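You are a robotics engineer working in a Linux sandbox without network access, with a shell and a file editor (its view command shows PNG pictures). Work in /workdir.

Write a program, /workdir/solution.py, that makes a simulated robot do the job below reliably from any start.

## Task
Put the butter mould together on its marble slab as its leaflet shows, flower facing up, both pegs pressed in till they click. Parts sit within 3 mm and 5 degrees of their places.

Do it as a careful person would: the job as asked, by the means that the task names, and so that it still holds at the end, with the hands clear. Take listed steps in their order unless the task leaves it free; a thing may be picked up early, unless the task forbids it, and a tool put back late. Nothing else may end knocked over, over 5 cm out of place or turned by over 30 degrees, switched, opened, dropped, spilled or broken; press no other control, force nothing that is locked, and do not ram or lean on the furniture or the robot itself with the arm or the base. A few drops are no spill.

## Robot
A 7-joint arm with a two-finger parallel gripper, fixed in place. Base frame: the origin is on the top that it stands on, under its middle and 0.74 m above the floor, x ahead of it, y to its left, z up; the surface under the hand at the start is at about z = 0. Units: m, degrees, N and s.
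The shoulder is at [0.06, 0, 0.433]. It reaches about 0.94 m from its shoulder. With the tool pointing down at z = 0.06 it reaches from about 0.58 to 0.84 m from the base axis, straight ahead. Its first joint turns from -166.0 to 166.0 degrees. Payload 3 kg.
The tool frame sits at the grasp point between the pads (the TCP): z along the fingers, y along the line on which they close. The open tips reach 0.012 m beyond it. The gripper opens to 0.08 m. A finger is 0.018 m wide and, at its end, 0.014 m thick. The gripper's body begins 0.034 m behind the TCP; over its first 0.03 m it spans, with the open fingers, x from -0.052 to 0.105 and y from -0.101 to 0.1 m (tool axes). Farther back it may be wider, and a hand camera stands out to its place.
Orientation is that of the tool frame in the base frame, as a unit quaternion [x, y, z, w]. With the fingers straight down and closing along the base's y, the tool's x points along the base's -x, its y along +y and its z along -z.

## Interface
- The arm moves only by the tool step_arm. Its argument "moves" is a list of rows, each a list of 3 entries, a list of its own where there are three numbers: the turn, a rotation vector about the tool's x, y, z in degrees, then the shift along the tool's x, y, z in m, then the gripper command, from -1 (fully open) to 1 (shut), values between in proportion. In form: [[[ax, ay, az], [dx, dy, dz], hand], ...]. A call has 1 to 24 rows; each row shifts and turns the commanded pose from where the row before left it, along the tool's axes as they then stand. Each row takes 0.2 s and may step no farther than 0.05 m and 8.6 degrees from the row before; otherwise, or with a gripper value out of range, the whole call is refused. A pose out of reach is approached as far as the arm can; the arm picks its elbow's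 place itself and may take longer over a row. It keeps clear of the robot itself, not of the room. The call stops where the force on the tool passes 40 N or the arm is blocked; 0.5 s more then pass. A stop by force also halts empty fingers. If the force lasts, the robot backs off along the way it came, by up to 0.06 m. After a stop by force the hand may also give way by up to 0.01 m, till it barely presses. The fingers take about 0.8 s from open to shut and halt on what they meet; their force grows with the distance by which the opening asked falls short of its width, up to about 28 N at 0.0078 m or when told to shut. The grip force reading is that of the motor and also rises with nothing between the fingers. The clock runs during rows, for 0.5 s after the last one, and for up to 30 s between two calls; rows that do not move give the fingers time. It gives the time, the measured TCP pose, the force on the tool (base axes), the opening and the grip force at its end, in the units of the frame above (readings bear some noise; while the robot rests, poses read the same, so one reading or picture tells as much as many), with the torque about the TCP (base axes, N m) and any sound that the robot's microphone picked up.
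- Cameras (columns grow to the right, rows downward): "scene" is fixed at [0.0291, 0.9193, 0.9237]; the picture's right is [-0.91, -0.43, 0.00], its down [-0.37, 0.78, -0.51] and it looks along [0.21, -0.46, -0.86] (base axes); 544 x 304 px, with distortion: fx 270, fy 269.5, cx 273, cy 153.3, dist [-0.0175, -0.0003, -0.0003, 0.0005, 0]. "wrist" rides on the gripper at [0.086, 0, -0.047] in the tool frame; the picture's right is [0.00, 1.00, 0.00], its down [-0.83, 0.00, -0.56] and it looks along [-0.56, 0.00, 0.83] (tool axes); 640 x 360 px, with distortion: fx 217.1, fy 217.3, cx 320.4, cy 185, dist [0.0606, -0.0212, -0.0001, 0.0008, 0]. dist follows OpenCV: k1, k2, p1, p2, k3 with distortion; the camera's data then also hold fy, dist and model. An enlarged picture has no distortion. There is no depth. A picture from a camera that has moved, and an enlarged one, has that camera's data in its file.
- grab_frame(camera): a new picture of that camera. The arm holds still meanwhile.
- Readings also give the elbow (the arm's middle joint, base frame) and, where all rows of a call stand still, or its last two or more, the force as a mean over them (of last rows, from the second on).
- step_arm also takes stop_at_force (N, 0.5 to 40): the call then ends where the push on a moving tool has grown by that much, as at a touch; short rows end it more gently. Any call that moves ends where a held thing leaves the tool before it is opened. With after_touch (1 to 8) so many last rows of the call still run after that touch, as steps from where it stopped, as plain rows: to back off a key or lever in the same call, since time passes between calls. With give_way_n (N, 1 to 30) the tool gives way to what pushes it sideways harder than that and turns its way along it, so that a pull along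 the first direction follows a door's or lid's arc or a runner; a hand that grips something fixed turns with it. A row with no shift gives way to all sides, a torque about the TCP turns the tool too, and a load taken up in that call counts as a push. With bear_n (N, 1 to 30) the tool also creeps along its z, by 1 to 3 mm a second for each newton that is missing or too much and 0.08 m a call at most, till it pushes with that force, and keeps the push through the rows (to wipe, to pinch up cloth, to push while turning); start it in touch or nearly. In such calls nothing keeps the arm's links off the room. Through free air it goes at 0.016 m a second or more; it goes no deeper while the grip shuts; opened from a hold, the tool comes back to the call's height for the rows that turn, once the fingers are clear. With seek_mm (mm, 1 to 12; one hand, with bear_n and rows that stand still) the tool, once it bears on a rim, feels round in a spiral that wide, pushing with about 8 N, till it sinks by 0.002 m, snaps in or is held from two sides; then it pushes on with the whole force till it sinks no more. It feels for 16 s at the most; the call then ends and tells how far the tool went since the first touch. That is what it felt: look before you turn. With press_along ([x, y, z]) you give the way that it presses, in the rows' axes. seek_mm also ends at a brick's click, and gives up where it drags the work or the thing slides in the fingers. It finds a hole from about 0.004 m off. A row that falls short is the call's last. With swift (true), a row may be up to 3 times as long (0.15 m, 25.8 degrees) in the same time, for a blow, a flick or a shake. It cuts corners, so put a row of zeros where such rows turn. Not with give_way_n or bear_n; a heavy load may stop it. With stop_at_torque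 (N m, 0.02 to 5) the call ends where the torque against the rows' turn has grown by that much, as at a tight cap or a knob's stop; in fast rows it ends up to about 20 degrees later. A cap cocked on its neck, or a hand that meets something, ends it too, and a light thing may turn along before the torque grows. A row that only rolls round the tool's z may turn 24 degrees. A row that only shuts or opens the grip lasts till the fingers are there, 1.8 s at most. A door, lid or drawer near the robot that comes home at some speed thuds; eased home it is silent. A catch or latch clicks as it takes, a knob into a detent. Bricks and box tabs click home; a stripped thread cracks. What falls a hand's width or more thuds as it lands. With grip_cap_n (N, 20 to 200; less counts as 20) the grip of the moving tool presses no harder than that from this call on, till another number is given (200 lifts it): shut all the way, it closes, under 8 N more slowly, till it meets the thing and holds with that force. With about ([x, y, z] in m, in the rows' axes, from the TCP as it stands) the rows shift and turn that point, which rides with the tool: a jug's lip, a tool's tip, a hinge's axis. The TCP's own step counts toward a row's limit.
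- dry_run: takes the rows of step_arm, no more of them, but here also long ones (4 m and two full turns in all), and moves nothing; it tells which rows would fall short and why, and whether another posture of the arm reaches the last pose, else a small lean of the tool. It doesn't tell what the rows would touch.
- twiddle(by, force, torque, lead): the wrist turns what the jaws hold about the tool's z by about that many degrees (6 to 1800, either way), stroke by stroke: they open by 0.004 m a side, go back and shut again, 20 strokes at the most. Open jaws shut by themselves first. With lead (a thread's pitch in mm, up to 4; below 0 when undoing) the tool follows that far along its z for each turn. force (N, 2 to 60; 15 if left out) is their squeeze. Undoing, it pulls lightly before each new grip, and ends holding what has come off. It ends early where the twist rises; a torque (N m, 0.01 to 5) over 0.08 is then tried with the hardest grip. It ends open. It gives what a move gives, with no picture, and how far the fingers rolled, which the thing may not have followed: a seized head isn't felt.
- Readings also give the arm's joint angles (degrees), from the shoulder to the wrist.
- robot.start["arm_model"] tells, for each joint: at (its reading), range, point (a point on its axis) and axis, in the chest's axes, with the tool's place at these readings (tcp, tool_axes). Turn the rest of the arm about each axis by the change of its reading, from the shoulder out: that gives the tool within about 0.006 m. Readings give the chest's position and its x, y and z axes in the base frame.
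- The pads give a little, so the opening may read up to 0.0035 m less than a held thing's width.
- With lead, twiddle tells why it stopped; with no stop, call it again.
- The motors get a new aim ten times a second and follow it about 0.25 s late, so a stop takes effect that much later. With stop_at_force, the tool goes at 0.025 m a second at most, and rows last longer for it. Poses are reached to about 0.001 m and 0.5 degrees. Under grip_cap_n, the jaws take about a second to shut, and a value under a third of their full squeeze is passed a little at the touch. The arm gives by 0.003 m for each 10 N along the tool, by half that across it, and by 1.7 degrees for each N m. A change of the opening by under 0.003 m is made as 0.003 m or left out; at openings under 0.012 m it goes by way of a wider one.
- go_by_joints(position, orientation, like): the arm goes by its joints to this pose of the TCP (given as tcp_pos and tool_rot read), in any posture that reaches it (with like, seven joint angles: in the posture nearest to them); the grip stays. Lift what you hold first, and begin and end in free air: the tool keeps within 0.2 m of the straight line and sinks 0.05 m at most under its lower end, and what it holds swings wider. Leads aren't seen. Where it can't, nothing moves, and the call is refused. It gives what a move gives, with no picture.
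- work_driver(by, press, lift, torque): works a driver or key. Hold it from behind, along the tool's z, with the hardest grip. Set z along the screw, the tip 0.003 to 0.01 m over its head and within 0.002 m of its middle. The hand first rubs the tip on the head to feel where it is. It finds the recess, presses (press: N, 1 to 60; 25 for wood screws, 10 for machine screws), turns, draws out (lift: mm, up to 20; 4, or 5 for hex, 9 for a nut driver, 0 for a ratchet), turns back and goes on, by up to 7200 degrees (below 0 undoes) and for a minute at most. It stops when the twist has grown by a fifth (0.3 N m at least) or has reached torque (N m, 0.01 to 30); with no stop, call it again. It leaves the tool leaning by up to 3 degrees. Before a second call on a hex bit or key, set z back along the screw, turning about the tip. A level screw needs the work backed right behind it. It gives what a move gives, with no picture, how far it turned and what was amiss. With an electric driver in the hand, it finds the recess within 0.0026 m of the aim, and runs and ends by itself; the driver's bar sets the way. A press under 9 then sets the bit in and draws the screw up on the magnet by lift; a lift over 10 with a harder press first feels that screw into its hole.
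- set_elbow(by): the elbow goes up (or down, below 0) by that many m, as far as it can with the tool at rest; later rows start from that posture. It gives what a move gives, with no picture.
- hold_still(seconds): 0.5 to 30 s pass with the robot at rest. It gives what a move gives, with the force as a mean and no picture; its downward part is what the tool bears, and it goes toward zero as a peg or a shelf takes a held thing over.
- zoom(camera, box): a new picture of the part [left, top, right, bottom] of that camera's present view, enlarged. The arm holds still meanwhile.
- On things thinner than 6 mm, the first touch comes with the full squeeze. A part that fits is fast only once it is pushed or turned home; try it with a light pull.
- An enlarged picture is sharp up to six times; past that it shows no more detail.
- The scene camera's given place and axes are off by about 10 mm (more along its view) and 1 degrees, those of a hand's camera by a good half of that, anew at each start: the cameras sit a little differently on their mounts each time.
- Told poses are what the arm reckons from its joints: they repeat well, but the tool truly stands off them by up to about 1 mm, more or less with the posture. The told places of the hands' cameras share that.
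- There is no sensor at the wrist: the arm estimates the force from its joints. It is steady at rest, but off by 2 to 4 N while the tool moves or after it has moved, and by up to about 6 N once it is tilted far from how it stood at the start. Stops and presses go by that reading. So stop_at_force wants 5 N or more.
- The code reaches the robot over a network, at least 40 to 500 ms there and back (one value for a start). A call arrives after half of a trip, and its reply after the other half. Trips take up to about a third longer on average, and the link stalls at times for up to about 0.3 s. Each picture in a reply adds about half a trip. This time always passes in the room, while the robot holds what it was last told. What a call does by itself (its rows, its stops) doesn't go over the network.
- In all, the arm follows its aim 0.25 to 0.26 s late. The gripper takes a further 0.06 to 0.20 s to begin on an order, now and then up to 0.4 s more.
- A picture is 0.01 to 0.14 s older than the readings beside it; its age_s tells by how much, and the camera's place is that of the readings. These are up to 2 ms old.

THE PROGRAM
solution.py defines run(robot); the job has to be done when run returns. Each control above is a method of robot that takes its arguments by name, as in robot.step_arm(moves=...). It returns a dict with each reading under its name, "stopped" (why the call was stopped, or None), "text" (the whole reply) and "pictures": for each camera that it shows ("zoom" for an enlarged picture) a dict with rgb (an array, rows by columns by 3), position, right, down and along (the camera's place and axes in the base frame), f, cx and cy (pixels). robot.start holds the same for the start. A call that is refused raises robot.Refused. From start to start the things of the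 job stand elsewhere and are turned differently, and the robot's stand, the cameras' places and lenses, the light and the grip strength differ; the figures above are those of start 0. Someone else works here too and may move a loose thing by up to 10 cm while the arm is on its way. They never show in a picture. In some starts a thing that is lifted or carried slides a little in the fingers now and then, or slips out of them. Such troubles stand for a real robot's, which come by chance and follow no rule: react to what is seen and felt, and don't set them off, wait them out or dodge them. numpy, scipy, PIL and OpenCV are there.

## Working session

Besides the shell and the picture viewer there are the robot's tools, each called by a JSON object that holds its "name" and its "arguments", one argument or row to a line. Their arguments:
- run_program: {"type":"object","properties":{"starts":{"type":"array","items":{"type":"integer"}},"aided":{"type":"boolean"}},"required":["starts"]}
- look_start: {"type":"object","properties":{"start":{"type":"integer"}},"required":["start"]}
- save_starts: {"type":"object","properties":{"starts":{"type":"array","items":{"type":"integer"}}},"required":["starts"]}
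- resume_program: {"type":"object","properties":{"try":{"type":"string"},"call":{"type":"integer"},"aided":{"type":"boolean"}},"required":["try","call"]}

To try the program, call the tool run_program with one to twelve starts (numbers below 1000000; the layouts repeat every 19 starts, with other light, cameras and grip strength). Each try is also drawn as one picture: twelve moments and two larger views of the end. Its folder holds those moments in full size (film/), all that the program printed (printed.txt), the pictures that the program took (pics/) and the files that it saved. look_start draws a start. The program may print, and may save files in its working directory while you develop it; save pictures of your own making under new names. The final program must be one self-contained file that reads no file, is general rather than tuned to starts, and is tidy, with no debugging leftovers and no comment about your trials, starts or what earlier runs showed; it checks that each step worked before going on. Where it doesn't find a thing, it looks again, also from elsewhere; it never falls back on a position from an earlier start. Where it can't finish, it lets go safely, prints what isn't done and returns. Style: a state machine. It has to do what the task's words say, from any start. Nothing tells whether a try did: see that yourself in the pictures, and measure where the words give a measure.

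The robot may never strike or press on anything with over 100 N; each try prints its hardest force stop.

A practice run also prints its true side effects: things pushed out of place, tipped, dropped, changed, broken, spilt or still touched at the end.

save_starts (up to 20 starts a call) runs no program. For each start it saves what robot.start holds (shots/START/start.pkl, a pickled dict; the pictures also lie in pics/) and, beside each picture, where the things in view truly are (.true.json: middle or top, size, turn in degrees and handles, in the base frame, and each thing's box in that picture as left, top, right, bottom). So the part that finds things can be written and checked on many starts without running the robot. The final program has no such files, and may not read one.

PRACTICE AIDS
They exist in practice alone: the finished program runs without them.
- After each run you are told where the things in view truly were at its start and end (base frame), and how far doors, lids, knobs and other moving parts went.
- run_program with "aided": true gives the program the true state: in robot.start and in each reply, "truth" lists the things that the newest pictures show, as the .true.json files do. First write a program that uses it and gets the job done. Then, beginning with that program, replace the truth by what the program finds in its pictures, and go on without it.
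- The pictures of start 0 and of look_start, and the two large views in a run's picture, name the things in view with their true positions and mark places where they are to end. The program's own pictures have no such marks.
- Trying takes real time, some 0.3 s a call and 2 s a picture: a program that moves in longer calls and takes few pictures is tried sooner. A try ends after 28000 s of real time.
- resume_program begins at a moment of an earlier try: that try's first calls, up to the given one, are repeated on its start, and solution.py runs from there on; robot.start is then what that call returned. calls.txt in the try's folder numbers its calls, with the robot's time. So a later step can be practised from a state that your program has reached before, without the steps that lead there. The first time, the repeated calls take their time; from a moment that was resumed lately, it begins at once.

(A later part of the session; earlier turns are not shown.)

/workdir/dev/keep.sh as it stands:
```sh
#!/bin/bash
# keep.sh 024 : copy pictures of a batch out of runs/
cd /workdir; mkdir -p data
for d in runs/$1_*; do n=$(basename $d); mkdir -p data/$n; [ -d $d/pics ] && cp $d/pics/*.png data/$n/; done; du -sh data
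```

{"name": "run_program", "arguments": {
  "starts": [76,77,78,79,80,81,83,85,86,88,89,91],
  "aided": true
}}

```text
start 76: the program ran to its end; ended at 153 s after 49 calls; force stops 0; side effects: bm print is still touched; picture: runs/033_start76/film.png
truly, at the start (base frame, m): grooved marble slab middle [0.262, 0.477, 0.012], turned -96.0 degrees; long mould board middle [0.296, 0.751, 0.047], turned -97.0 degrees; short mould board middle [0.243, 0.813, 0.043], turned -97.0 degrees; walnut yoke middle [0.28, 0.18, 0.022], turned -90.0 degrees; long mould board middle [0.356, 0.744, 0.047], turned 83.0 degrees; short mould board middle [0.23, 0.704, 0.043], turned -97.0 degrees; walnut yoke middle [0.304, 0.099, 0.018], turned -160.0 degrees; carved flower print middle [0.26, 0.277, 0.015], turned -90.0 degrees; butter plunger middle [0.355, 0.277, 0.054], turned -90.0 degrees; boxwood peg middle [0.37, 0.18, 0.06], turned 180.0 degrees; boxwood peg middle [0.37, 0.13, 0.06], turned 180.0 degrees; mould parts board middle [0.31, 0.225, 0.017], turned -90.0 degrees; teal swim shorts middle [0.545, 0.029, 0.031], its own corners (two of the hem, then the upper outer ends) [[0.502, 0.061, 0.001], [0.532, -0.051, 0.001], [0.578, -0.013, 0.004], [0.599, 0.022, 0.001]], the middle of its top edge [0.655, 0.006, 0.02], 24% lying open; butter mould leaflet middle [0.542, 0.503, 0.133], turned -93.0 degrees
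truly, at the end (base frame, m): grooved marble slab middle [0.262, 0.477, 0.012], turned -96.0 degrees; long mould board middle [0.296, 0.751, 0.047], turned -97.0 degrees; short mould board middle [0.243, 0.813, 0.043], turned -97.0 degrees; walnut yoke middle [0.28, 0.18, 0.022], turned -90.0 degrees; long mould board middle [0.356, 0.744, 0.047], turned 83.0 degrees; short mould board middle [0.23, 0.704, 0.043], turned -97.0 degrees; walnut yoke middle [0.304, 0.099, 0.018], turned -160.0 degrees; carved flower print middle [0.26, 0.277, 0.015], turned -90.0 degrees; butter plunger middle [0.355, 0.277, 0.054], turned -90.0 degrees; mould parts board middle [0.31, 0.225, 0.017], turned -90.0 degrees; butter mould leaflet middle [0.542, 0.503, 0.133], turned -93.0 degrees; mould board rack middle [0.296, 0.751, 0.009], turned -97.0 degrees
"solution.py", line 2234, in g
    r = f(self, *a, **k)
  File "solution.py", line 2279, in bring
    if k in SPY.doomed:
       ^^^^^^^^^^^^^^^
TypeError: argument of type 'function' is not iterable

calls 49 sim 153.4 real 2245 cpu 190 setbacks 0

start 77: the simulator could not run this start; take another

start 78: the program ran to its end; ended at 169 s after 51 calls; force stops 0; side effects: bm print is still touched; picture: runs/033_start78/film.png
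truly, at the start (base frame, m): grooved marble slab middle [0.31, 0.48, 0.012], turned -90.0 degrees; long mould board middle [0.297, 0.753, 0.047], turned -95.0 degrees; short mould board middle [0.242, 0.813, 0.043], turned -95.0 degrees; walnut yoke middle [0.27, 0.18, 0.022], turned -88.0 degrees; long mould board middle [0.357, 0.748, 0.047], turned 85.0 degrees; short mould board middle [0.232, 0.703, 0.043], turned -95.0 degrees; walnut yoke middle [0.271, 0.13, 0.022], turned -88.0 degrees; carved flower print middle [0.247, 0.277, 0.015], turned -88.0 degrees; butter plunger middle [0.342, 0.28, 0.054], turned -88.0 degrees; boxwood peg middle [0.36, 0.183, 0.06], turned -178.0 degrees; boxwood peg middle [0.361, 0.133, 0.06], turned -178.0 degrees; teal swim shorts middle [0.545, 0.029, 0.031], its own corners (two of the hem, then the upper outer ends) [[0.502, 0.061, 0.001], [0.532, -0.051, 0.001], [0.578, -0.013, 0.004], [0.599, 0.022, 0.001]], the middle of its top edge [0.655, 0.006, 0.02], 24% lying open; butter mould leaflet middle [0.536, 0.474, 0.133], turned -91.0 degrees; mould parts board middle [0.298, 0.226, 0.017], turned -88.0 degrees
truly, at the end (base frame, m): grooved marble slab middle [0.31, 0.48, 0.012], turned -90.0 degrees; long mould board middle [0.297, 0.753, 0.047], turned -95.0 degrees; short mould board middle [0.242, 0.813, 0.043], turned -95.0 degrees; walnut yoke middle [0.27, 0.18, 0.022], turned -88.0 degrees; long mould board middle [0.357, 0.748, 0.047], turned 85.0 degrees; short mould board middle [0.232, 0.703, 0.043], turned -95.0 degrees; walnut yoke middle [0.271, 0.13, 0.022], turned -88.0 degrees; carved flower print middle [0.247, 0.277, 0.015], turned -88.0 degrees; butter plunger middle [0.342, 0.28, 0.054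], turned -88.0 degrees; mould parts board middle [0.298, 0.226, 0.017], turned -88.0 degrees; butter mould leaflet middle [0.536, 0.474, 0.133], turned -91.0 degrees; teal swim shorts middle [0.545, 0.029, 0.031], its own corners (two of the hem, then the upper outer ends) [[0.502, 0.061, 0.001], [0.532, -0.051, 0.001], [0.578, -0.013, 0.004], [0.599, 0.022, 0.001]], the middle of its top edge [0.655, 0.006, 0.02], 24% lying open; mould board rack middle [0.297, 0.753, 0.009], turned -95.0 degrees
"solution.py", line 2234, in g
    r = f(self, *a, **k)
  File "solution.py", line 2279, in bring
    if k in SPY.doomed:
       ^^^^^^^^^^^^^^^
TypeError: argument of type 'function' is not iterable

calls 51 sim 169.1 real 2209 cpu 176 setbacks 0

start 79: the program ran to its end; ended at 159 s after 53 calls; force stops 0; side effects: bm print is still touched; picture: runs/033_start79/film.png
truly, at the start (base frame, m): grooved marble slab middle [0.325, -0.078, 0.012], turned -128.0 degrees; long mould board middle [0.54, 0.101, 0.047], turned -134.0 degrees; short mould board middle [0.536, 0.183, 0.043], turned -134.0 degrees; walnut yoke middle [0.113, -0.283, 0.022], turned -135.0 degrees; long mould board middle [0.583, 0.059, 0.047], turned 46.0 degrees; short mould board middle [0.459, 0.104, 0.043], turned -134.0 degrees; walnut yoke middle [0.078, -0.318, 0.022], turned -135.0 degrees; carved flower print middle [0.168, -0.2, 0.015], turned -135.0 degrees; butter plunger middle [0.235, -0.267, 0.054], turned -135.0 degrees; boxwood peg middle [0.177, -0.346, 0.06], turned 135.0 degrees; boxwood peg middle [0.141, -0.382, 0.06], turned 135.0 degrees; butter mould leaflet middle [0.49, -0.269, 0.133], turned -138.0 degrees; mould board rack middle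 [0.54, 0.101, 0.009], turned -134.0 degrees; mould parts board middle [0.166, -0.272, 0.017], turned -135.0 degrees
truly, at the end (base frame, m): grooved marble slab middle [0.325, -0.078, 0.012], turned -128.0 degrees; long mould board middle [0.54, 0.101, 0.047], turned -134.0 degrees; short mould board middle [0.536, 0.183, 0.043], turned -134.0 degrees; walnut yoke middle [0.113, -0.283, 0.022], turned -135.0 degrees; long mould board middle [0.583, 0.059, 0.047], turned 46.0 degrees; short mould board middle [0.459, 0.104, 0.043], turned -134.0 degrees; carved flower print middle [0.167, -0.2, 0.015], turned -135.0 degrees; butter plunger middle [0.235, -0.267, 0.054], turned -135.0 degrees; mould parts board middle [0.166, -0.272, 0.017], turned -135.0 degrees; butter mould leaflet middle [0.49, -0.269, 0.133], turned -138.0 degrees; teal swim shorts middle [0.194, -0.577, 0.031], its own corners (two of the hem, then the upper outer ends) [[0.186, -0.524, 0.001], [0.128, -0.624, 0.001], [0.188, -0.63, 0.004], [0.227, -0.62, 0.001]], the middle of its top edge [0.255, -0.671, 0.02], 24% lying open
"solution.py", line 2234, in g
    r = f(self, *a, **k)
  File "solution.py", line 2279, in bring
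    if k in SPY.doomed:
       ^^^^^^^^^^^^^^^
TypeError: argument of type 'function' is not iterable

calls 53 sim 158.7 real 2247 cpu 176 setbacks 0

start 80: the program ran to its end; ended at 157 s after 53 calls; force stops 0; side effects: bm print is still touched; picture: runs/033_start80/film.png
truly, at the start (base frame, m): grooved marble slab middle [0.365, -0.059, 0.012], turned 146.0 degrees; long mould board middle [0.527, 0.088, 0.047], turned -135.0 degrees; short mould board middle [0.523, 0.17, 0.043], turned -135.0 degrees; walnut yoke middle [0.113, -0.272, 0.022], turned -132.0 degrees; long mould board middle [0.569, 0.046, 0.047], turned 45.0 degrees; short mould board middle [0.445, 0.092, 0.043], turned -135.0 degrees; walnut yoke middle [0.08, -0.309, 0.022], turned -132.0 degrees; carved flower print middle [0.163, -0.187, 0.015], turned -132.0 degrees; butter plunger middle [0.234, -0.25, 0.054], turned -132.0 degrees; boxwood peg middle [0.18, -0.332, 0.06], turned 138.0 degrees; boxwood peg middle [0.147, -0.37, 0.06], turned 138.0 degrees; mould board rack middle [0.527, 0.088, 0.009], turned -135.0 degrees; yellow t-shirt middle [0.84, 0.064, 0.032], its own corners (two of the hem, then the upper outer ends) [[0.78, 0.117, 0.001], [0.837, 0.072, 0.001], [0.805, -0.04, 0.001], [0.855, 0.158, 0.001]], the middle of its top edge [0.883, -0.011, 0.005], 20% lying open
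truly, at the end (base frame, m): grooved marble slab middle [0.365, -0.059, 0.012], turned 146.0 degrees; long mould board middle [0.527, 0.088, 0.047], turned -135.0 degrees; short mould board middle [0.523, 0.17, 0.043], turned -135.0 degrees; walnut yoke middle [0.113, -0.272, 0.022], turned -132.0 degrees; long mould board middle [0.569, 0.046, 0.047], turned 45.0 degrees; short mould board middle [0.445, 0.092, 0.043], turned -135.0 degrees; walnut yoke middle [0.08, -0.309, 0.022], turned -132.0 degrees; carved flower print middle [0.163, -0.187, 0.015], turned -132.0 degrees; butter plunger middle [0.234, -0.25, 0.054], turned -132.0 degrees; mould parts board middle [0.166, -0.259, 0.017], turned -132.0 degrees; teal swim shorts middle [0.194, -0.577, 0.031], its own corners (two of the hem, then the upper outer ends) [[0.186, -0.524, 0.001], [0.128, -0.624, 0.001], [0.188, -0.63, 0.004], [0.227, -0.62, 0.001]], the middle of its top edge [0.255, -0.671, 0.02], 24% lying open; butter mould leaflet middle [0.542, -0.225, 0.133], turned -136.0 degrees
"solution.py", line 2234, in g
    r = f(self, *a, **k)
  File "solution.py", line 2279, in bring
    if k in SPY.doomed:
       ^^^^^^^^^^^^^^^
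TypeError: argument of type 'function' is not iterable

calls 53 sim 157.2 real 2194 cpu 177 setbacks 0

start 81: the program ran to its end; ended at 223 s after 51 calls; force stops 0; side effects: bm print is still touched; picture: runs/033_start81/film.png
truly, at the start (base frame, m): grooved marble slab middle [0.292, 0.175, 0.012], turned -87.0 degrees; long mould board middle [0.298, 0.442, 0.047], turned -90.0 degrees; short mould board middle [0.238, 0.497, 0.043], turned -90.0 degrees; walnut yoke middle [0.28, -0.12, 0.022], turned -90.0 degrees; long mould board middle [0.358, 0.442, 0.047], turned 90.0 degrees; short mould board middle [0.238, 0.387, 0.043], turned -90.0 degrees; walnut yoke middle [0.28, -0.17, 0.022], turned -90.0 degrees; carved flower print middle [0.26, -0.023, 0.015], turned -90.0 degrees; butter plunger middle [0.355, -0.023, 0.054], turned -90.0 degrees; boxwood peg middle [0.37, -0.12, 0.06], turned 180.0 degrees; boxwood peg middle [0.37, -0.17, 0.06], turned 180.0 degrees; butter mould leaflet middle [0.544, 0.162, 0.133], turned -91.0 degrees; teal swim shorts middle [0.545, -0.271, 0.031], its own corners (two of the hem, then the upper outer ends) [[0.502, -0.239, 0.001], [0.531, -0.351, 0.001], [0.578, -0.313, 0.004], [0.599, -0.278, 0.001]], the middle of its top edge [0.655, -0.294, 0.02], 24% lying open; mould parts board middle [0.31, -0.075, 0.017], turned -90.0 degrees
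truly, at the end (base frame, m): grooved marble slab middle [0.292, 0.175, 0.012], turned -87.0 degrees; long mould board middle [0.298, 0.442, 0.047], turned -90.0 degrees; short mould board middle [0.238, 0.497, 0.043], turned -90.0 degrees; walnut yoke middle [0.28, -0.12, 0.022], turned -90.0 degrees; long mould board middle [0.358, 0.442, 0.047], turned 90.0 degrees; short mould board middle [0.238, 0.387, 0.043], turned -90.0 degrees; carved flower print middle [0.26, -0.023, 0.015], turned -90.0 degrees; butter plunger middle [0.355, -0.023, 0.054], turned -90.0 degrees; mould parts board middle [0.31, -0.075, 0.017], turned -90.0 degrees; butter mould leaflet middle [0.544, 0.162, 0.133], turned -91.0 degrees; teal swim shorts middle [0.545, -0.271, 0.031], its own corners (two of the hem, then the upper outer ends) [[0.502, -0.239, 0.001], [0.531, -0.351, 0.001], [0.578, -0.313, 0.004], [0.599, -0.278, 0.001]], the middle of its top edge [0.655, -0.294, 0.02], 24% lying open
"solution.py", line 2234, in g
    r = f(self, *a, **k)
  File "solution.py", line 2279, in bring
    if k in SPY.doomed:
       ^^^^^^^^^^^^^^^
TypeError: argument of type 'function' is not iterable

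calls 51 sim 222.5 real 2267 cpu 167 setbacks 0

start 83: the program ran to its end; ended at 400 s after 119 calls; force stops 0; side effects: bm print is still touched; picture: runs/033_start83/film.png
truly, at the start (base frame, m): grooved marble slab middle [0.329, 0.185, 0.012], turned 90.0 degrees; long mould board middle [0.3, 0.461, 0.047], turned -93.0 degrees; short mould board middle [0.243, 0.519, 0.043], turned -93.0 degrees; walnut yoke middle [0.28, -0.12, 0.022], turned -90.0 degrees; long mould board middle [0.36, 0.458, 0.047], turned 87.0 degrees; short mould board middle [0.237, 0.409, 0.043], turned -93.0 degrees; walnut yoke middle [0.28, -0.17, 0.022], turned -90.0 degrees; carved flower print middle [0.26, -0.023, 0.015], turned -90.0 degrees; butter plunger middle [0.399, -0.033, 0.054], turned 92.0 degrees; boxwood peg middle [0.37, -0.12, 0.06], turned 180.0 degrees; boxwood peg middle [0.37, -0.17, 0.06], turned 180.0 degrees; butter mould leaflet middle [0.54, 0.18, 0.133], turned -90.0 degrees; mould board rack middle [0.3, 0.461, 0.009], turned -93.0 degrees
truly, at the end (base frame, m): grooved marble slab middle [0.329, 0.185, 0.012], turned 90.0 degrees; long mould board middle [0.3, 0.461, 0.047], turned -93.0 degrees; short mould board middle [0.243, 0.519, 0.043], turned -93.0 degrees; walnut yoke middle [0.28, -0.12, 0.022], turned -90.0 degrees; long mould board middle [0.36, 0.458, 0.047], turned 87.0 degrees; short mould board middle [0.237, 0.409, 0.043], turned -93.0 degrees; walnut yoke middle [0.28, -0.17, 0.022], turned -90.0 degrees; carved flower print middle [0.26, -0.023, 0.015], turned -90.0 degrees; butter plunger middle [0.399, -0.033, 0.054], turned 92.0 degrees; boxwood peg middle [0.37, -0.12, 0.06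], turned 180.0 degrees; mould parts board middle [0.31, -0.075, 0.017], turned -90.0 degrees; teal swim shorts middle [0.545, -0.271, 0.031], its own corners (two of the hem, then the upper outer ends) [[0.502, -0.239, 0.001], [0.531, -0.351, 0.001], [0.578, -0.313, 0.004], [0.599, -0.278, 0.001]], the middle of its top edge [0.655, -0.294, 0.02], 24% lying open; butter mould leaflet middle [0.54, 0.18, 0.133], turned -90.0 degrees
approach: the flower print is not where it was
"solution.py", line 2234, in g
    r = f(self, *a, **k)
  File "solution.py", line 2279, in bring
    if k in SPY.doomed:
       ^^^^^^^^^^^^^^^
TypeError: argument of type 'function' is not iterable

calls 119 sim 399.5 real 3222 cpu 330 setbacks 5

start 85: the program ran to its end; ended at 169 s after 51 calls; force stops 0; side effects: bm print is still touched; picture: runs/033_start85/film.png
truly, at the start (base frame, m): grooved marble slab middle [0.303, -0.123, 0.012], turned 38.0 degrees; long mould board middle [0.495, 0.082, 0.047], turned -130.0 degrees; short mould board middle [0.485, 0.162, 0.043], turned -130.0 degrees; walnut yoke middle [0.078, -0.318, 0.022], turned -135.0 degrees; long mould board middle [0.541, 0.043, 0.047], turned 50.0 degrees; short mould board middle [0.414, 0.078, 0.043], turned -130.0 degrees; walnut yoke middle [0.042, -0.354, 0.022], turned -135.0 degrees; carved flower print middle [0.132, -0.235, 0.015], turned -135.0 degrees; butter plunger middle [0.232, -0.322, 0.054], turned 45.0 degrees; boxwood peg middle [0.141, -0.382, 0.06], turned 135.0 degrees; boxwood peg middle [0.106, -0.417, 0.06], turned 135.0 degrees; butter mould leaflet middle [0.474, -0.29, 0.133], turned -135.0 degrees; mould board rack middle [0.495, 0.082, 0.009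], turned -130.0 degrees
truly, at the end (base frame, m): grooved marble slab middle [0.303, -0.123, 0.012], turned 38.0 degrees; long mould board middle [0.495, 0.082, 0.047], turned -130.0 degrees; short mould board middle [0.485, 0.162, 0.043], turned -130.0 degrees; long mould board middle [0.541, 0.043, 0.047], turned 50.0 degrees; short mould board middle [0.414, 0.078, 0.043], turned -130.0 degrees; walnut yoke middle [0.042, -0.354, 0.022], turned -135.0 degrees; carved flower print middle [0.132, -0.236, 0.015], turned -135.0 degrees; butter plunger middle [0.232, -0.322, 0.054], turned 45.0 degrees; mould parts board middle [0.131, -0.308, 0.017], turned -135.0 degrees; butter mould leaflet middle [0.474, -0.29, 0.133], turned -135.0 degrees; teal swim shorts middle [0.159, -0.612, 0.031], its own corners (two of the hem, then the upper outer ends) [[0.151, -0.559, 0.001], [0.092, -0.659, 0.001], [0.153, -0.665, 0.004], [0.191, -0.655, 0.001]], the middle of its top edge [0.22, -0.706, 0.02], 24% lying open
"solution.py", line 2234, in g
    r = f(self, *a, **k)
  File "solution.py", line 2279, in bring
    if k in SPY.doomed:
       ^^^^^^^^^^^^^^^
TypeError: argument of type 'function' is not iterable

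calls 51 sim 169.3 real 2270 cpu 183 setbacks 0

start 86: the program ran to its end; ended at 163 s after 51 calls; force stops 0; side effects: bm print is still touched; picture: runs/033_start86/film.png
truly, at the start (base frame, m): grooved marble slab middle [0.365, -0.05, 0.012], turned -138.0 degrees; long mould board middle [0.558, 0.15, 0.047], turned -138.0 degrees; short mould board middle [0.559, 0.231, 0.043], turned -138.0 degrees; walnut yoke middle [0.148, -0.247, 0.022], turned -135.0 degrees; long mould board middle [0.598, 0.105, 0.047], turned 42.0 degrees; short mould board middle [0.477, 0.158, 0.043], turned -138.0 degrees; walnut yoke middle [0.113, -0.283, 0.022], turned -135.0 degrees; carved flower print middle [0.203, -0.165, 0.015], turned -135.0 degrees; butter plunger middle [0.27, -0.232, 0.054], turned -135.0 degrees; boxwood peg middle [0.212, -0.311, 0.06], turned 135.0 degrees; boxwood peg middle [0.177, -0.346, 0.06], turned 135.0 degrees; butter mould leaflet middle [0.548, -0.214, 0.133], turned -135.0 degrees; mould parts board middle [0.202, -0.237, 0.017], turned -135.0 degrees
truly, at the end (base frame, m): grooved marble slab middle [0.365, -0.05, 0.012], turned -138.0 degrees; long mould board middle [0.558, 0.15, 0.047], turned -138.0 degrees; short mould board middle [0.559, 0.231, 0.043], turned -138.0 degrees; walnut yoke middle [0.148, -0.247, 0.022], turned -135.0 degrees; long mould board middle [0.598, 0.105, 0.047], turned 42.0 degrees; short mould board middle [0.477, 0.158, 0.043], turned -138.0 degrees; walnut yoke middle [0.113, -0.283, 0.022], turned -135.0 degrees; carved flower print middle [0.202, -0.164, 0.015], turned -134.0 degrees; butter plunger middle [0.27, -0.232, 0.054], turned -135.0 degrees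; mould parts board middle [0.202, -0.237, 0.017], turned -135.0 degrees; butter mould leaflet middle [0.548, -0.214, 0.133], turned -135.0 degrees; teal swim shorts middle [0.23, -0.541, 0.031], its own corners (two of the hem, then the upper outer ends) [[0.221, -0.489, 0.001], [0.163, -0.589, 0.001], [0.223, -0.595, 0.004], [0.262, -0.585, 0.001]], the middle of its top edge [0.291, -0.635, 0.02], 24% lying open; mould board rack middle [0.558, 0.15, 0.009], turned -138.0 degrees
"solution.py", line 2234, in g
    r = f(self, *a, **k)
  File "solution.py", line 2279, in bring
    if k in SPY.doomed:
       ^^^^^^^^^^^^^^^
TypeError: argument of type 'function' is not iterable

calls 51 sim 162.9 real 2279 cpu 196 setbacks 0

start 88: the program ran to its end; ended at 166 s after 50 calls; force stops 0; side effects: bm print is still touched; picture: runs/033_start88/film.png
truly, at the start (base frame, m): grooved marble slab middle [0.311, 0.179, 0.012], turned -85.0 degrees; long mould board middle [0.312, 0.437, 0.047], turned -89.0 degrees; short mould board middle [0.251, 0.491, 0.043], turned -89.0 degrees; walnut yoke middle [0.28, -0.12, 0.022], turned -90.0 degrees; long mould board middle [0.372, 0.437, 0.047], turned 91.0 degrees; short mould board middle [0.253, 0.381, 0.043], turned -89.0 degrees; walnut yoke middle [0.28, -0.17, 0.022], turned -90.0 degrees; carved flower print middle [0.26, -0.023, 0.015], turned -90.0 degrees; butter plunger middle [0.399, -0.028, 0.054], turned -85.0 degrees; boxwood peg middle [0.37, -0.12, 0.06], turned 180.0 degrees; boxwood peg middle [0.37, -0.17, 0.06], turned 180.0 degrees; mould parts board middle [0.31, -0.075, 0.017], turned -90.0 degrees; teal swim shorts middle [0.545, -0.271, 0.031], its own corners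 (two of the hem, then the upper outer ends) [[0.502, -0.239, 0.001], [0.531, -0.351, 0.001], [0.578, -0.313, 0.004], [0.599, -0.278, 0.001]], the middle of its top edge [0.655, -0.294, 0.02], 24% lying open
truly, at the end (base frame, m): grooved marble slab middle [0.311, 0.179, 0.012], turned -85.0 degrees; long mould board middle [0.312, 0.437, 0.047], turned -89.0 degrees; short mould board middle [0.251, 0.491, 0.043], turned -89.0 degrees; walnut yoke middle [0.28, -0.12, 0.022], turned -90.0 degrees; long mould board middle [0.372, 0.437, 0.047], turned 91.0 degrees; short mould board middle [0.253, 0.381, 0.043], turned -89.0 degrees; carved flower print middle [0.26, -0.023, 0.015], turned -90.0 degrees; butter plunger middle [0.399, -0.028, 0.054], turned -85.0 degrees; boxwood peg middle [0.37, -0.12, 0.06], turned 180.0 degrees; mould parts board middle [0.31, -0.075, 0.017], turned -90.0 degrees; teal swim shorts middle [0.545, -0.271, 0.031], its own corners (two of the hem, then the upper outer ends) [[0.502, -0.239, 0.001], [0.531, -0.351, 0.001], [0.578, -0.313, 0.004], [0.599, -0.278, 0.001]], the middle of its top edge [0.655, -0.294, 0.02], 24% lying open; butter mould leaflet middle [0.537, 0.275, 0.133], turned -89.0 degrees
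"solution.py", line 2234, in g
    r = f(self, *a, **k)
  File "solution.py", line 2279, in bring
    if k in SPY.doomed:
       ^^^^^^^^^^^^^^^
TypeError: argument of type 'function' is not iterable

calls 50 sim 165.8 real 2213 cpu 170 setbacks 0

start 89: the program ran to its end; ended at 173 s after 50 calls; force stops 0; side effects: bm print is still touched; picture: runs/033_start89/film.png
truly, at the start (base frame, m): grooved marble slab middle [0.314, -0.124, 0.012], turned -137.0 degrees; long mould board middle [0.491, 0.053, 0.047], turned -135.0 degrees; short mould board middle [0.488, 0.134, 0.043], turned -135.0 degrees; walnut yoke middle [0.078, -0.318, 0.022], turned -135.0 degrees; long mould board middle [0.534, 0.011, 0.047], turned 45.0 degrees; short mould board middle [0.41, 0.057, 0.043], turned -135.0 degrees; walnut yoke middle [0.031, -0.381, 0.018], turned -22.0 degrees; carved flower print middle [0.132, -0.235, 0.015], turned -135.0 degrees; butter plunger middle [0.199, -0.303, 0.054], turned -135.0 degrees; boxwood peg middle [0.141, -0.382, 0.06], turned 135.0 degrees; boxwood peg middle [0.106, -0.417, 0.06], turned 135.0 degrees; mould board rack middle [0.491, 0.053, 0.009], turned -135.0 degrees; butter mould leaflet middle [0.42, -0.34, 0.133], turned -137.0 degrees
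truly, at the end (base frame, m): grooved marble slab middle [0.314, -0.124, 0.012], turned -137.0 degrees; long mould board middle [0.491, 0.053, 0.047], turned -135.0 degrees; short mould board middle [0.488, 0.134, 0.043], turned -135.0 degrees; walnut yoke middle [0.078, -0.318, 0.022], turned -135.0 degrees; long mould board middle [0.534, 0.011, 0.047], turned 45.0 degrees; short mould board middle [0.41, 0.057, 0.043], turned -135.0 degrees; carved flower print middle [0.132, -0.235, 0.015], turned -135.0 degrees; butter plunger middle [0.199, -0.303, 0.054], turned -135.0 degrees; boxwood peg middle [0.141, -0.382, 0.06], turned 135.0 degrees; mould parts board middle [0.131, -0.308, 0.017], turned -135.0 degrees; butter mould leaflet middle [0.42, -0.34, 0.133], turned -137.0 degrees; teal swim shorts middle [0.159, -0.612, 0.031], its own corners (two of the hem, then the upper outer ends) [[0.151, -0.559, 0.001], [0.092, -0.659, 0.001], [0.153, -0.665, 0.004], [0.191, -0.655, 0.001]], the middle of its top edge [0.22, -0.706, 0.02], 24% lying open
"solution.py", line 2234, in g
    r = f(self, *a, **k)
  File "solution.py", line 2279, in bring
    if k in SPY.doomed:
       ^^^^^^^^^^^^^^^
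TypeError: argument of type 'function' is not iterable

calls 50 sim 173.4 real 2199 cpu 165 setbacks 0

start 91: the program ran to its end; ended at 150 s after 51 calls; force stops 0; side effects: bm print is still touched; picture: runs/033_start91/film.png
truly, at the start (base frame, m): grooved marble slab middle [0.293, -0.131, 0.012], turned 133.0 degrees; long mould board middle [0.502, 0.085, 0.047], turned -145.0 degrees; short mould board middle [0.512, 0.166, 0.043], turned -145.0 degrees; walnut yoke middle [0.078, -0.318, 0.022], turned -135.0 degrees; long mould board middle [0.536, 0.036, 0.047], turned 35.0 degrees; short mould board middle [0.422, 0.103, 0.043], turned -145.0 degrees; walnut yoke middle [0.042, -0.354, 0.022], turned -135.0 degrees; carved flower print middle [0.132, -0.235, 0.015], turned -135.0 degrees; butter plunger middle [0.24, -0.278, 0.054], turned 163.0 degrees; boxwood peg middle [0.141, -0.382, 0.06], turned 135.0 degrees; boxwood peg middle [0.106, -0.417, 0.06], turned 135.0 degrees; mould board rack middle [0.502, 0.085, 0.009], turned -145.0 degrees; yellow t-shirt middle [0.804, 0.029, 0.032], its own corners (two of the hem, then the upper outer ends) [[0.745, 0.082, 0.001], [0.802, 0.037, 0.001], [0.77, -0.075, 0.001], [0.82, 0.122, 0.001]], the middle of its top edge [0.848, -0.046, 0.005], 20% lying open; butter mould leaflet middle [0.474, -0.29, 0.133], turned -135.0 degrees
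truly, at the end (base frame, m): grooved marble slab middle [0.293, -0.131, 0.012], turned 133.0 degrees; long mould board middle [0.502, 0.085, 0.047], turned -145.0 degrees; short mould board middle [0.512, 0.166, 0.043], turned -145.0 degrees; walnut yoke middle [0.078, -0.318, 0.022], turned -135.0 degrees; long mould board middle [0.536, 0.036, 0.047], turned 35.0 degrees; short mould board middle [0.422, 0.103, 0.043], turned -145.0 degrees; walnut yoke middle [0.042, -0.354, 0.022], turned -135.0 degrees; carved flower print middle [0.132, -0.235, 0.015], turned -135.0 degrees; butter plunger middle [0.24, -0.278, 0.054], turned 163.0 degrees; boxwood peg middle [0.141, -0.382, 0.06], turned 135.0 degrees; boxwood peg middle [0.106, -0.417, 0.06], turned 135.0 degrees; mould parts board middle [0.131, -0.308, 0.017], turned -135.0 degrees; butter mould leaflet middle [0.474, -0.29, 0.133], turned -135.0 degrees; teal swim shorts middle [0.159, -0.612, 0.031], its own corners (two of the hem, then the upper outer ends) [[0.151, -0.559, 0.001], [0.092, -0.659, 0.001], [0.153, -0.665, 0.004], [0.191, -0.655, 0.001]], the middle of its top edge [0.22, -0.706, 0.02], 24% lying open
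"solution.py", line 2234, in g
    r = f(self, *a, **k)
  File "solution.py", line 2279, in bring
    if k in SPY.doomed:
       ^^^^^^^^^^^^^^^
TypeError: argument of type 'function' is not iterable

calls 51 sim 150.0 real 2217 cpu 182 setbacks 0
```

```bash
cd /workdir; dev/keep.sh 033; cut -c1-170 runs/033_start76/log.txt | grep -v "^      " | head -40; grep -h "^cost" runs/033_start7*/log.txt runs/028_start63/log.txt; grep -E "^[A-Z]+ #|took" runs/028_start63/log.txt | head -14; nproc; uptime
```

```text
1.9G	data
SURVEY #0 t=0 real=0
   (survey took 6 s cpu)
CALIBRATE #15 t=19 real=130
   mount [-0.  -1.6  3.2] [-0.35, -0.13, 0.34] cast [-0.0, 0.0, -0.009999999776482582] unknown 32 leads [300 260  34] [300 780  34] [-40 200  34] [520 890  34] [ 50 -90  
   (calibrate took 27 s cpu)
SEARCH #29 t=76 real=472
   (search took 22 s cpu)
SEARCH #35 t=89 real=575
   (search took 133 s cpu)
CHOOSE #42 t=136 real=2149
   plan flower print cost 2.3 hold [40.   0.  17.5] tilt 10 w 54 drop 2 seat q [ 64.  38.  -6. 145. -13.   6. -18.] [ 70.  47.  -1. 111.  -4.  31. -12.]
APPROACH #42 t=136 real=2153
GRIP #46 t=142 real=2187
   width 53.2 q [ 63.  38.  -6. 145. -16.   6. -16.]
BRING #49 t=153 real=2245
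Traceback (most recent call last):
  File "solution.py", line 2304, in run
    SPY.job.run()
    ~~~~~~~~~~~^^
  File "solution.py", line 1692, in run
    state = state()
  File "solution.py", line 2234, in g
    r = f(self, *a, **k)
  File "solution.py", line 2279, in bring
    if k in SPY.doomed:
TypeError: argument of type 'function' is not iterable

cost {'go_by_joints': [25, 572, 140], 'grab_frame': [7, 42, 0], 'zoom': [13, 73, 0], 'step_arm': [3, 45, 13], 'dry_run': [1, 19, 0]}
cost {'go_by_joints': [25, 572, 140], 'grab_frame': [7, 42, 0], 'zoom': [13, 73, 0], 'step_arm': [3, 45, 13], 'dry_run': [1, 19, 0]}
cost {'step_arm': [4, 64, 13], 'go_by_joints': [26, 597, 156], 'grab_frame': [7, 55, 0], 'zoom': [13, 111, 0], 'dry_run': [1, 9, 0]}
cost {'step_arm': [5, 55, 12], 'go_by_joints': [27, 614, 146], 'grab_frame': [7, 42, 0], 'zoom': [13, 78, 0], 'dry_run': [1, 7, 0]}
cost {'go_by_joints': [66, 591, 194], 'grab_frame': [46, 167, 0], 'zoom': [77, 268, 0], 'step_arm': [128, 1347, 385], 'dry_run': [26, 63, 0]}
SURVEY #0 t=0 real=0
   (survey took 5 s cpu)
CALIBRATE #14 t=18 real=75
   (calibrate took 18 s cpu)
SEARCH #28 t=63 real=262
   (search took 19 s cpu)
SEARCH #34 t=73 real=319
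   (search took 24 s cpu)
CHOOSE #41 t=104 real=448
APPROACH #41 t=104 real=448
GRIP #45 t=132 real=525
BRING #48 t=138 real=548
ALIGN #51 t=141 real=566
   (align took 4 s cpu)
2
 14:02:58 up 11:38,  0 users,  load average: 0.10, 0.51, 4.78
```

```bash
cd /workdir; cut -c1-150 runs/033_start83/log.txt | grep -v -e "^  File" -e "^    [a-zA-Z~^]"| sed -n '8,90p'; ls runs/033_start77; tail -5 runs/033_start77/log.txt
```

```text
      tray 299.0 461.9 0.6 yaw 86.7 tilt 0.1 [err [-1.   0.9 -4.4] -0 truetilt 0]
   mount [ 6.2 -1.7 -8.8] [-0.93, -0.64, -0.31] cast [0.05000000074505806, 0.0, -0.029999999329447746] unknown 64 leads [280 -70  34] [320 470  34] [ 
   (calibrate took 24 s cpu)
SEARCH #28 t=75 real=455
      flower print 260.4 -22.2 13.3 yaw 90.3 tilt 1.0 [err [0.4 0.9 5.3] 0 truetilt 0]
      yoke 279.5 -167.1 11.1 yaw -0.1 tilt 0.9 [err [-0.4  2.6  3.1] -0 truetilt 0]
      yoke 280.5 -117.4 10.7 yaw -0.1 tilt 1.1 [err [0.5 2.3 2.7] -0 truetilt 0]
      peg 369.8 -118.1 11.2 yaw 0.4 tilt 0.5 [err [-0.6  1.6  3.6] 0 truetilt 0]
      peg 369.6 -166.4 10.6 yaw 1.1 tilt 1.0 [err [-0.9  2.8  3.1] 0 truetilt 0]
      plunger 397.9 -31.7 10.4 yaw 91.7 tilt 0.3 [err [-1.2  1.1  2.4] -0 truetilt 0]
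   (search took 22 s cpu)
SEARCH #35 t=88 real=559
      flower print 260.4 -22.2 13.3 yaw 90.3 tilt 1.0 [err [0.4 0.9 5.3] 0 truetilt 0]
      long board 296.8 461.6 10.5 yaw 86.9 tilt 1.2 [err [-2.4  0.5  2.5] -0 truetilt 0]
      long board 362.2 457.3 10.8 yaw -93.1 tilt 3.3 [err [-0.  -0.4  2.7] -0 truetilt 0]
      short board 236.9 410.6 12.0 yaw 86.8 tilt 0.7 [err [-0.4  1.3  4. ] -0 truetilt 0]
      yoke 279.5 -167.1 11.1 yaw -0.1 tilt 0.9 [err [-0.4  2.6  3.1] -0 truetilt 0]
      yoke 280.5 -117.4 10.7 yaw -0.1 tilt 1.1 [err [0.5 2.3 2.7] -0 truetilt 0]
      peg 369.8 -118.1 11.2 yaw 0.4 tilt 0.5 [err [-0.6  1.6  3.6] 0 truetilt 0]
      peg 369.6 -166.4 10.6 yaw 1.1 tilt 1.0 [err [-0.9  2.8  3.1] 0 truetilt 0]
      plunger 397.9 -31.7 10.4 yaw 91.7 tilt 0.3 [err [-1.2  1.1  2.4] -0 truetilt 0]
   (search took 127 s cpu)
SEARCH #42 t=134 real=2141
      flower print 260.4 -22.2 13.3 yaw 90.3 tilt 1.0 [err [0.4 0.9 5.3] 0 truetilt 0]
      long board 296.8 461.6 10.5 yaw 86.9 tilt 1.2 [err [-2.4  0.5  2.5] -0 truetilt 0]
      long board 362.2 457.3 10.8 yaw -93.1 tilt 3.3 [err [-0.  -0.4  2.7] -0 truetilt 0]
      short board 236.9 410.6 12.0 yaw 86.8 tilt 0.7 [err [-0.4  1.3  4. ] -0 truetilt 0]
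      yoke 279.5 -167.1 11.1 yaw -0.1 tilt 0.9 [err [-0.4  2.6  3.1] -0 truetilt 0]
      yoke 280.5 -117.4 10.7 yaw -0.1 tilt 1.1 [err [0.5 2.3 2.7] -0 truetilt 0]
      peg 369.8 -118.1 11.2 yaw 0.4 tilt 0.5 [err [-0.6  1.6  3.6] 0 truetilt 0]
      peg 369.6 -166.4 10.6 yaw 1.1 tilt 1.0 [err [-0.9  2.8  3.1] 0 truetilt 0]
      plunger 397.9 -31.7 10.4 yaw 91.7 tilt 0.3 [err [-1.2  1.1  2.4] -0 truetilt 0]
SEARCH #48 t=151 real=2231
      flower print 260.4 -22.2 13.3 yaw 90.3 tilt 1.0 [err [0.4 0.9 5.3] 0 truetilt 0]
      long board 296.8 461.6 10.5 yaw 86.9 tilt 1.2 [err [-2.4  0.5  2.5] -0 truetilt 0]
      long board 362.2 457.3 10.8 yaw -93.1 tilt 3.3 [err [-0.  -0.4  2.7] -0 truetilt 0]
      short board 236.9 410.6 12.0 yaw 86.8 tilt 0.7 [err [-0.4  1.3  4. ] -0 truetilt 0]
      yoke 279.5 -167.1 11.1 yaw -0.1 tilt 0.9 [err [-0.4  2.6  3.1] -0 truetilt 0]
      yoke 280.5 -117.4 10.7 yaw -0.1 tilt 1.1 [err [0.5 2.3 2.7] -0 truetilt 0]
      peg 369.8 -118.1 11.2 yaw 0.4 tilt 0.5 [err [-0.6  1.6  3.6] 0 truetilt 0]
      peg 369.6 -166.4 10.6 yaw 1.1 tilt 1.0 [err [-0.9  2.8  3.1] 0 truetilt 0]
      plunger 397.9 -31.7 10.4 yaw 91.7 tilt 0.3 [err [-1.2  1.1  2.4] -0 truetilt 0]
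SEARCH #58 t=177 real=2373
      flower print 260.4 -22.2 13.3 yaw 90.3 tilt 1.0 [err [0.4 0.9 5.3] 0 truetilt 0]
      long board 296.8 461.6 10.5 yaw 86.9 tilt 1.2 [err [-2.4  0.5  2.5] -0 truetilt 0]
      long board 362.2 457.3 10.8 yaw -93.1 tilt 3.3 [err [-0.  -0.4  2.7] -0 truetilt 0]
      short board 236.9 410.6 12.0 yaw 86.8 tilt 0.7 [err [-0.4  1.3  4. ] -0 truetilt 0]
      yoke 279.5 -167.1 11.1 yaw -0.1 tilt 0.9 [err [-0.4  2.6  3.1] -0 truetilt 0]
      yoke 280.5 -117.4 10.7 yaw -0.1 tilt 1.1 [err [0.5 2.3 2.7] -0 truetilt 0]
      peg 369.8 -118.1 11.2 yaw 0.4 tilt 0.5 [err [-0.6  1.6  3.6] 0 truetilt 0]
      peg 369.6 -166.4 10.6 yaw 1.1 tilt 1.0 [err [-0.9  2.8  3.1] 0 truetilt 0]
      plunger 397.9 -31.7 10.4 yaw 91.7 tilt 0.3 [err [-1.2  1.1  2.4] -0 truetilt 0]
   (search took 20 s cpu)
SEARCH #69 t=206 real=2517
      flower print 260.4 -22.2 13.3 yaw 90.3 tilt 1.0 [err [0.4 0.9 5.3] 0 truetilt 0]
      long board 296.8 461.6 10.5 yaw 86.9 tilt 1.2 [err [-2.4  0.5  2.5] -0 truetilt 0]
      long board 362.2 457.3 10.8 yaw -93.1 tilt 3.3 [err [-0.  -0.4  2.7] -0 truetilt 0]
      short board 236.9 410.6 12.0 yaw 86.8 tilt 0.7 [err [-0.4  1.3  4. ] -0 truetilt 0]
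      yoke 279.5 -167.1 11.1 yaw -0.1 tilt 0.9 [err [-0.4  2.6  3.1] -0 truetilt 0]
      yoke 280.5 -117.4 10.7 yaw -0.1 tilt 1.1 [err [0.5 2.3 2.7] -0 truetilt 0]
      peg 369.8 -118.1 11.2 yaw 0.4 tilt 0.5 [err [-0.6  1.6  3.6] 0 truetilt 0]
      peg 369.6 -166.4 10.6 yaw 1.1 tilt 1.0 [err [-0.9  2.8  3.1] 0 truetilt 0]
      plunger 397.9 -31.7 10.4 yaw 91.7 tilt 0.3 [err [-1.2  1.1  2.4] -0 truetilt 0]
   (search took 5 s cpu)
SEARCH #75 t=238 real=2630
      flower print 260.4 -22.2 13.3 yaw 90.3 tilt 1.0 [err [0.4 0.9 5.3] 0 truetilt 0]
      long board 359.2 457.5 8.7 yaw -93.3 tilt 0.7 [err [-1.1 -0.1  0.7] -0 truetilt 0]
      long board 298.5 461.1 9.5 yaw 86.9 tilt 0.3 [err [-1.4  0.3  1.5] -0 truetilt 0]
      short board 233.8 409.1 11.4 yaw 86.8 tilt 2.2 [err [-1.9  0.5  3.3] -0 truetilt 0]
      short board 245.2 518.9 11.1 yaw 86.8 tilt 2.4 [err [ 0.7 -0.1  3.1] -0 truetilt 0]
      yoke 279.5 -167.1 11.1 yaw -0.1 tilt 0.9 [err [-0.4  2.6  3.1] -0 truetilt 0]
      yoke 280.5 -117.4 10.7 yaw -0.1 tilt 1.1 [err [0.5 2.3 2.7] -0 truetilt 0]
      peg 369.8 -118.1 11.2 yaw 0.4 tilt 0.5 [err [-0.6  1.6  3.6] 0 truetilt 0]
      peg 369.6 -166.4 10.6 yaw 1.1 tilt 1.0 [err [-0.9  2.8  3.1] 0 truetilt 0]
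      plunger 397.9 -31.7 10.4 yaw 91.7 tilt 0.3 [err [-1.2  1.1  2.4] -0 truetilt 0]
   (search took 88 s cpu)
CHOOSE #97 t=292 real=2852
   plan flower print cost 4.3 hold [-30.    0.   17.5] tilt 1 w 54 drop 2 seat q [ -44.   39.   12.  153. -146.   15. -158.] [ 23.  37.  11. 159.  23.
APPROACH #97 t=292 real=2854
   !! approach: the flower print is not where it was
CHOOSE #102 t=332 real=2962
SEARCH #102 t=332 real=2962
      flower print 259.9 -21.3 9.4 yaw 90.2 tilt 0.7 [err [-0.1  1.7  1.4] 0 truetilt 0]
log.txt
pics
printed.txt
solution.py
      peg 307.4 -162.2 6.2 yaw -0.2 tilt 0.4 [err [-1.4  0.5 -1.3] 0 truetilt 0]
      peg 307.5 -212.8 6.6 yaw -0.1 tilt 0.3 [err [-1.2  0.2 -0.9] 0 truetilt 0]
      plunger 292.2 -65.7 8.0 yaw 90.0 tilt 0.4 [err [-1.5  0.1 -0. ] 0 truetilt 0]
   (search took 27 s cpu)
SEARCH #36 t=80 real=521
```

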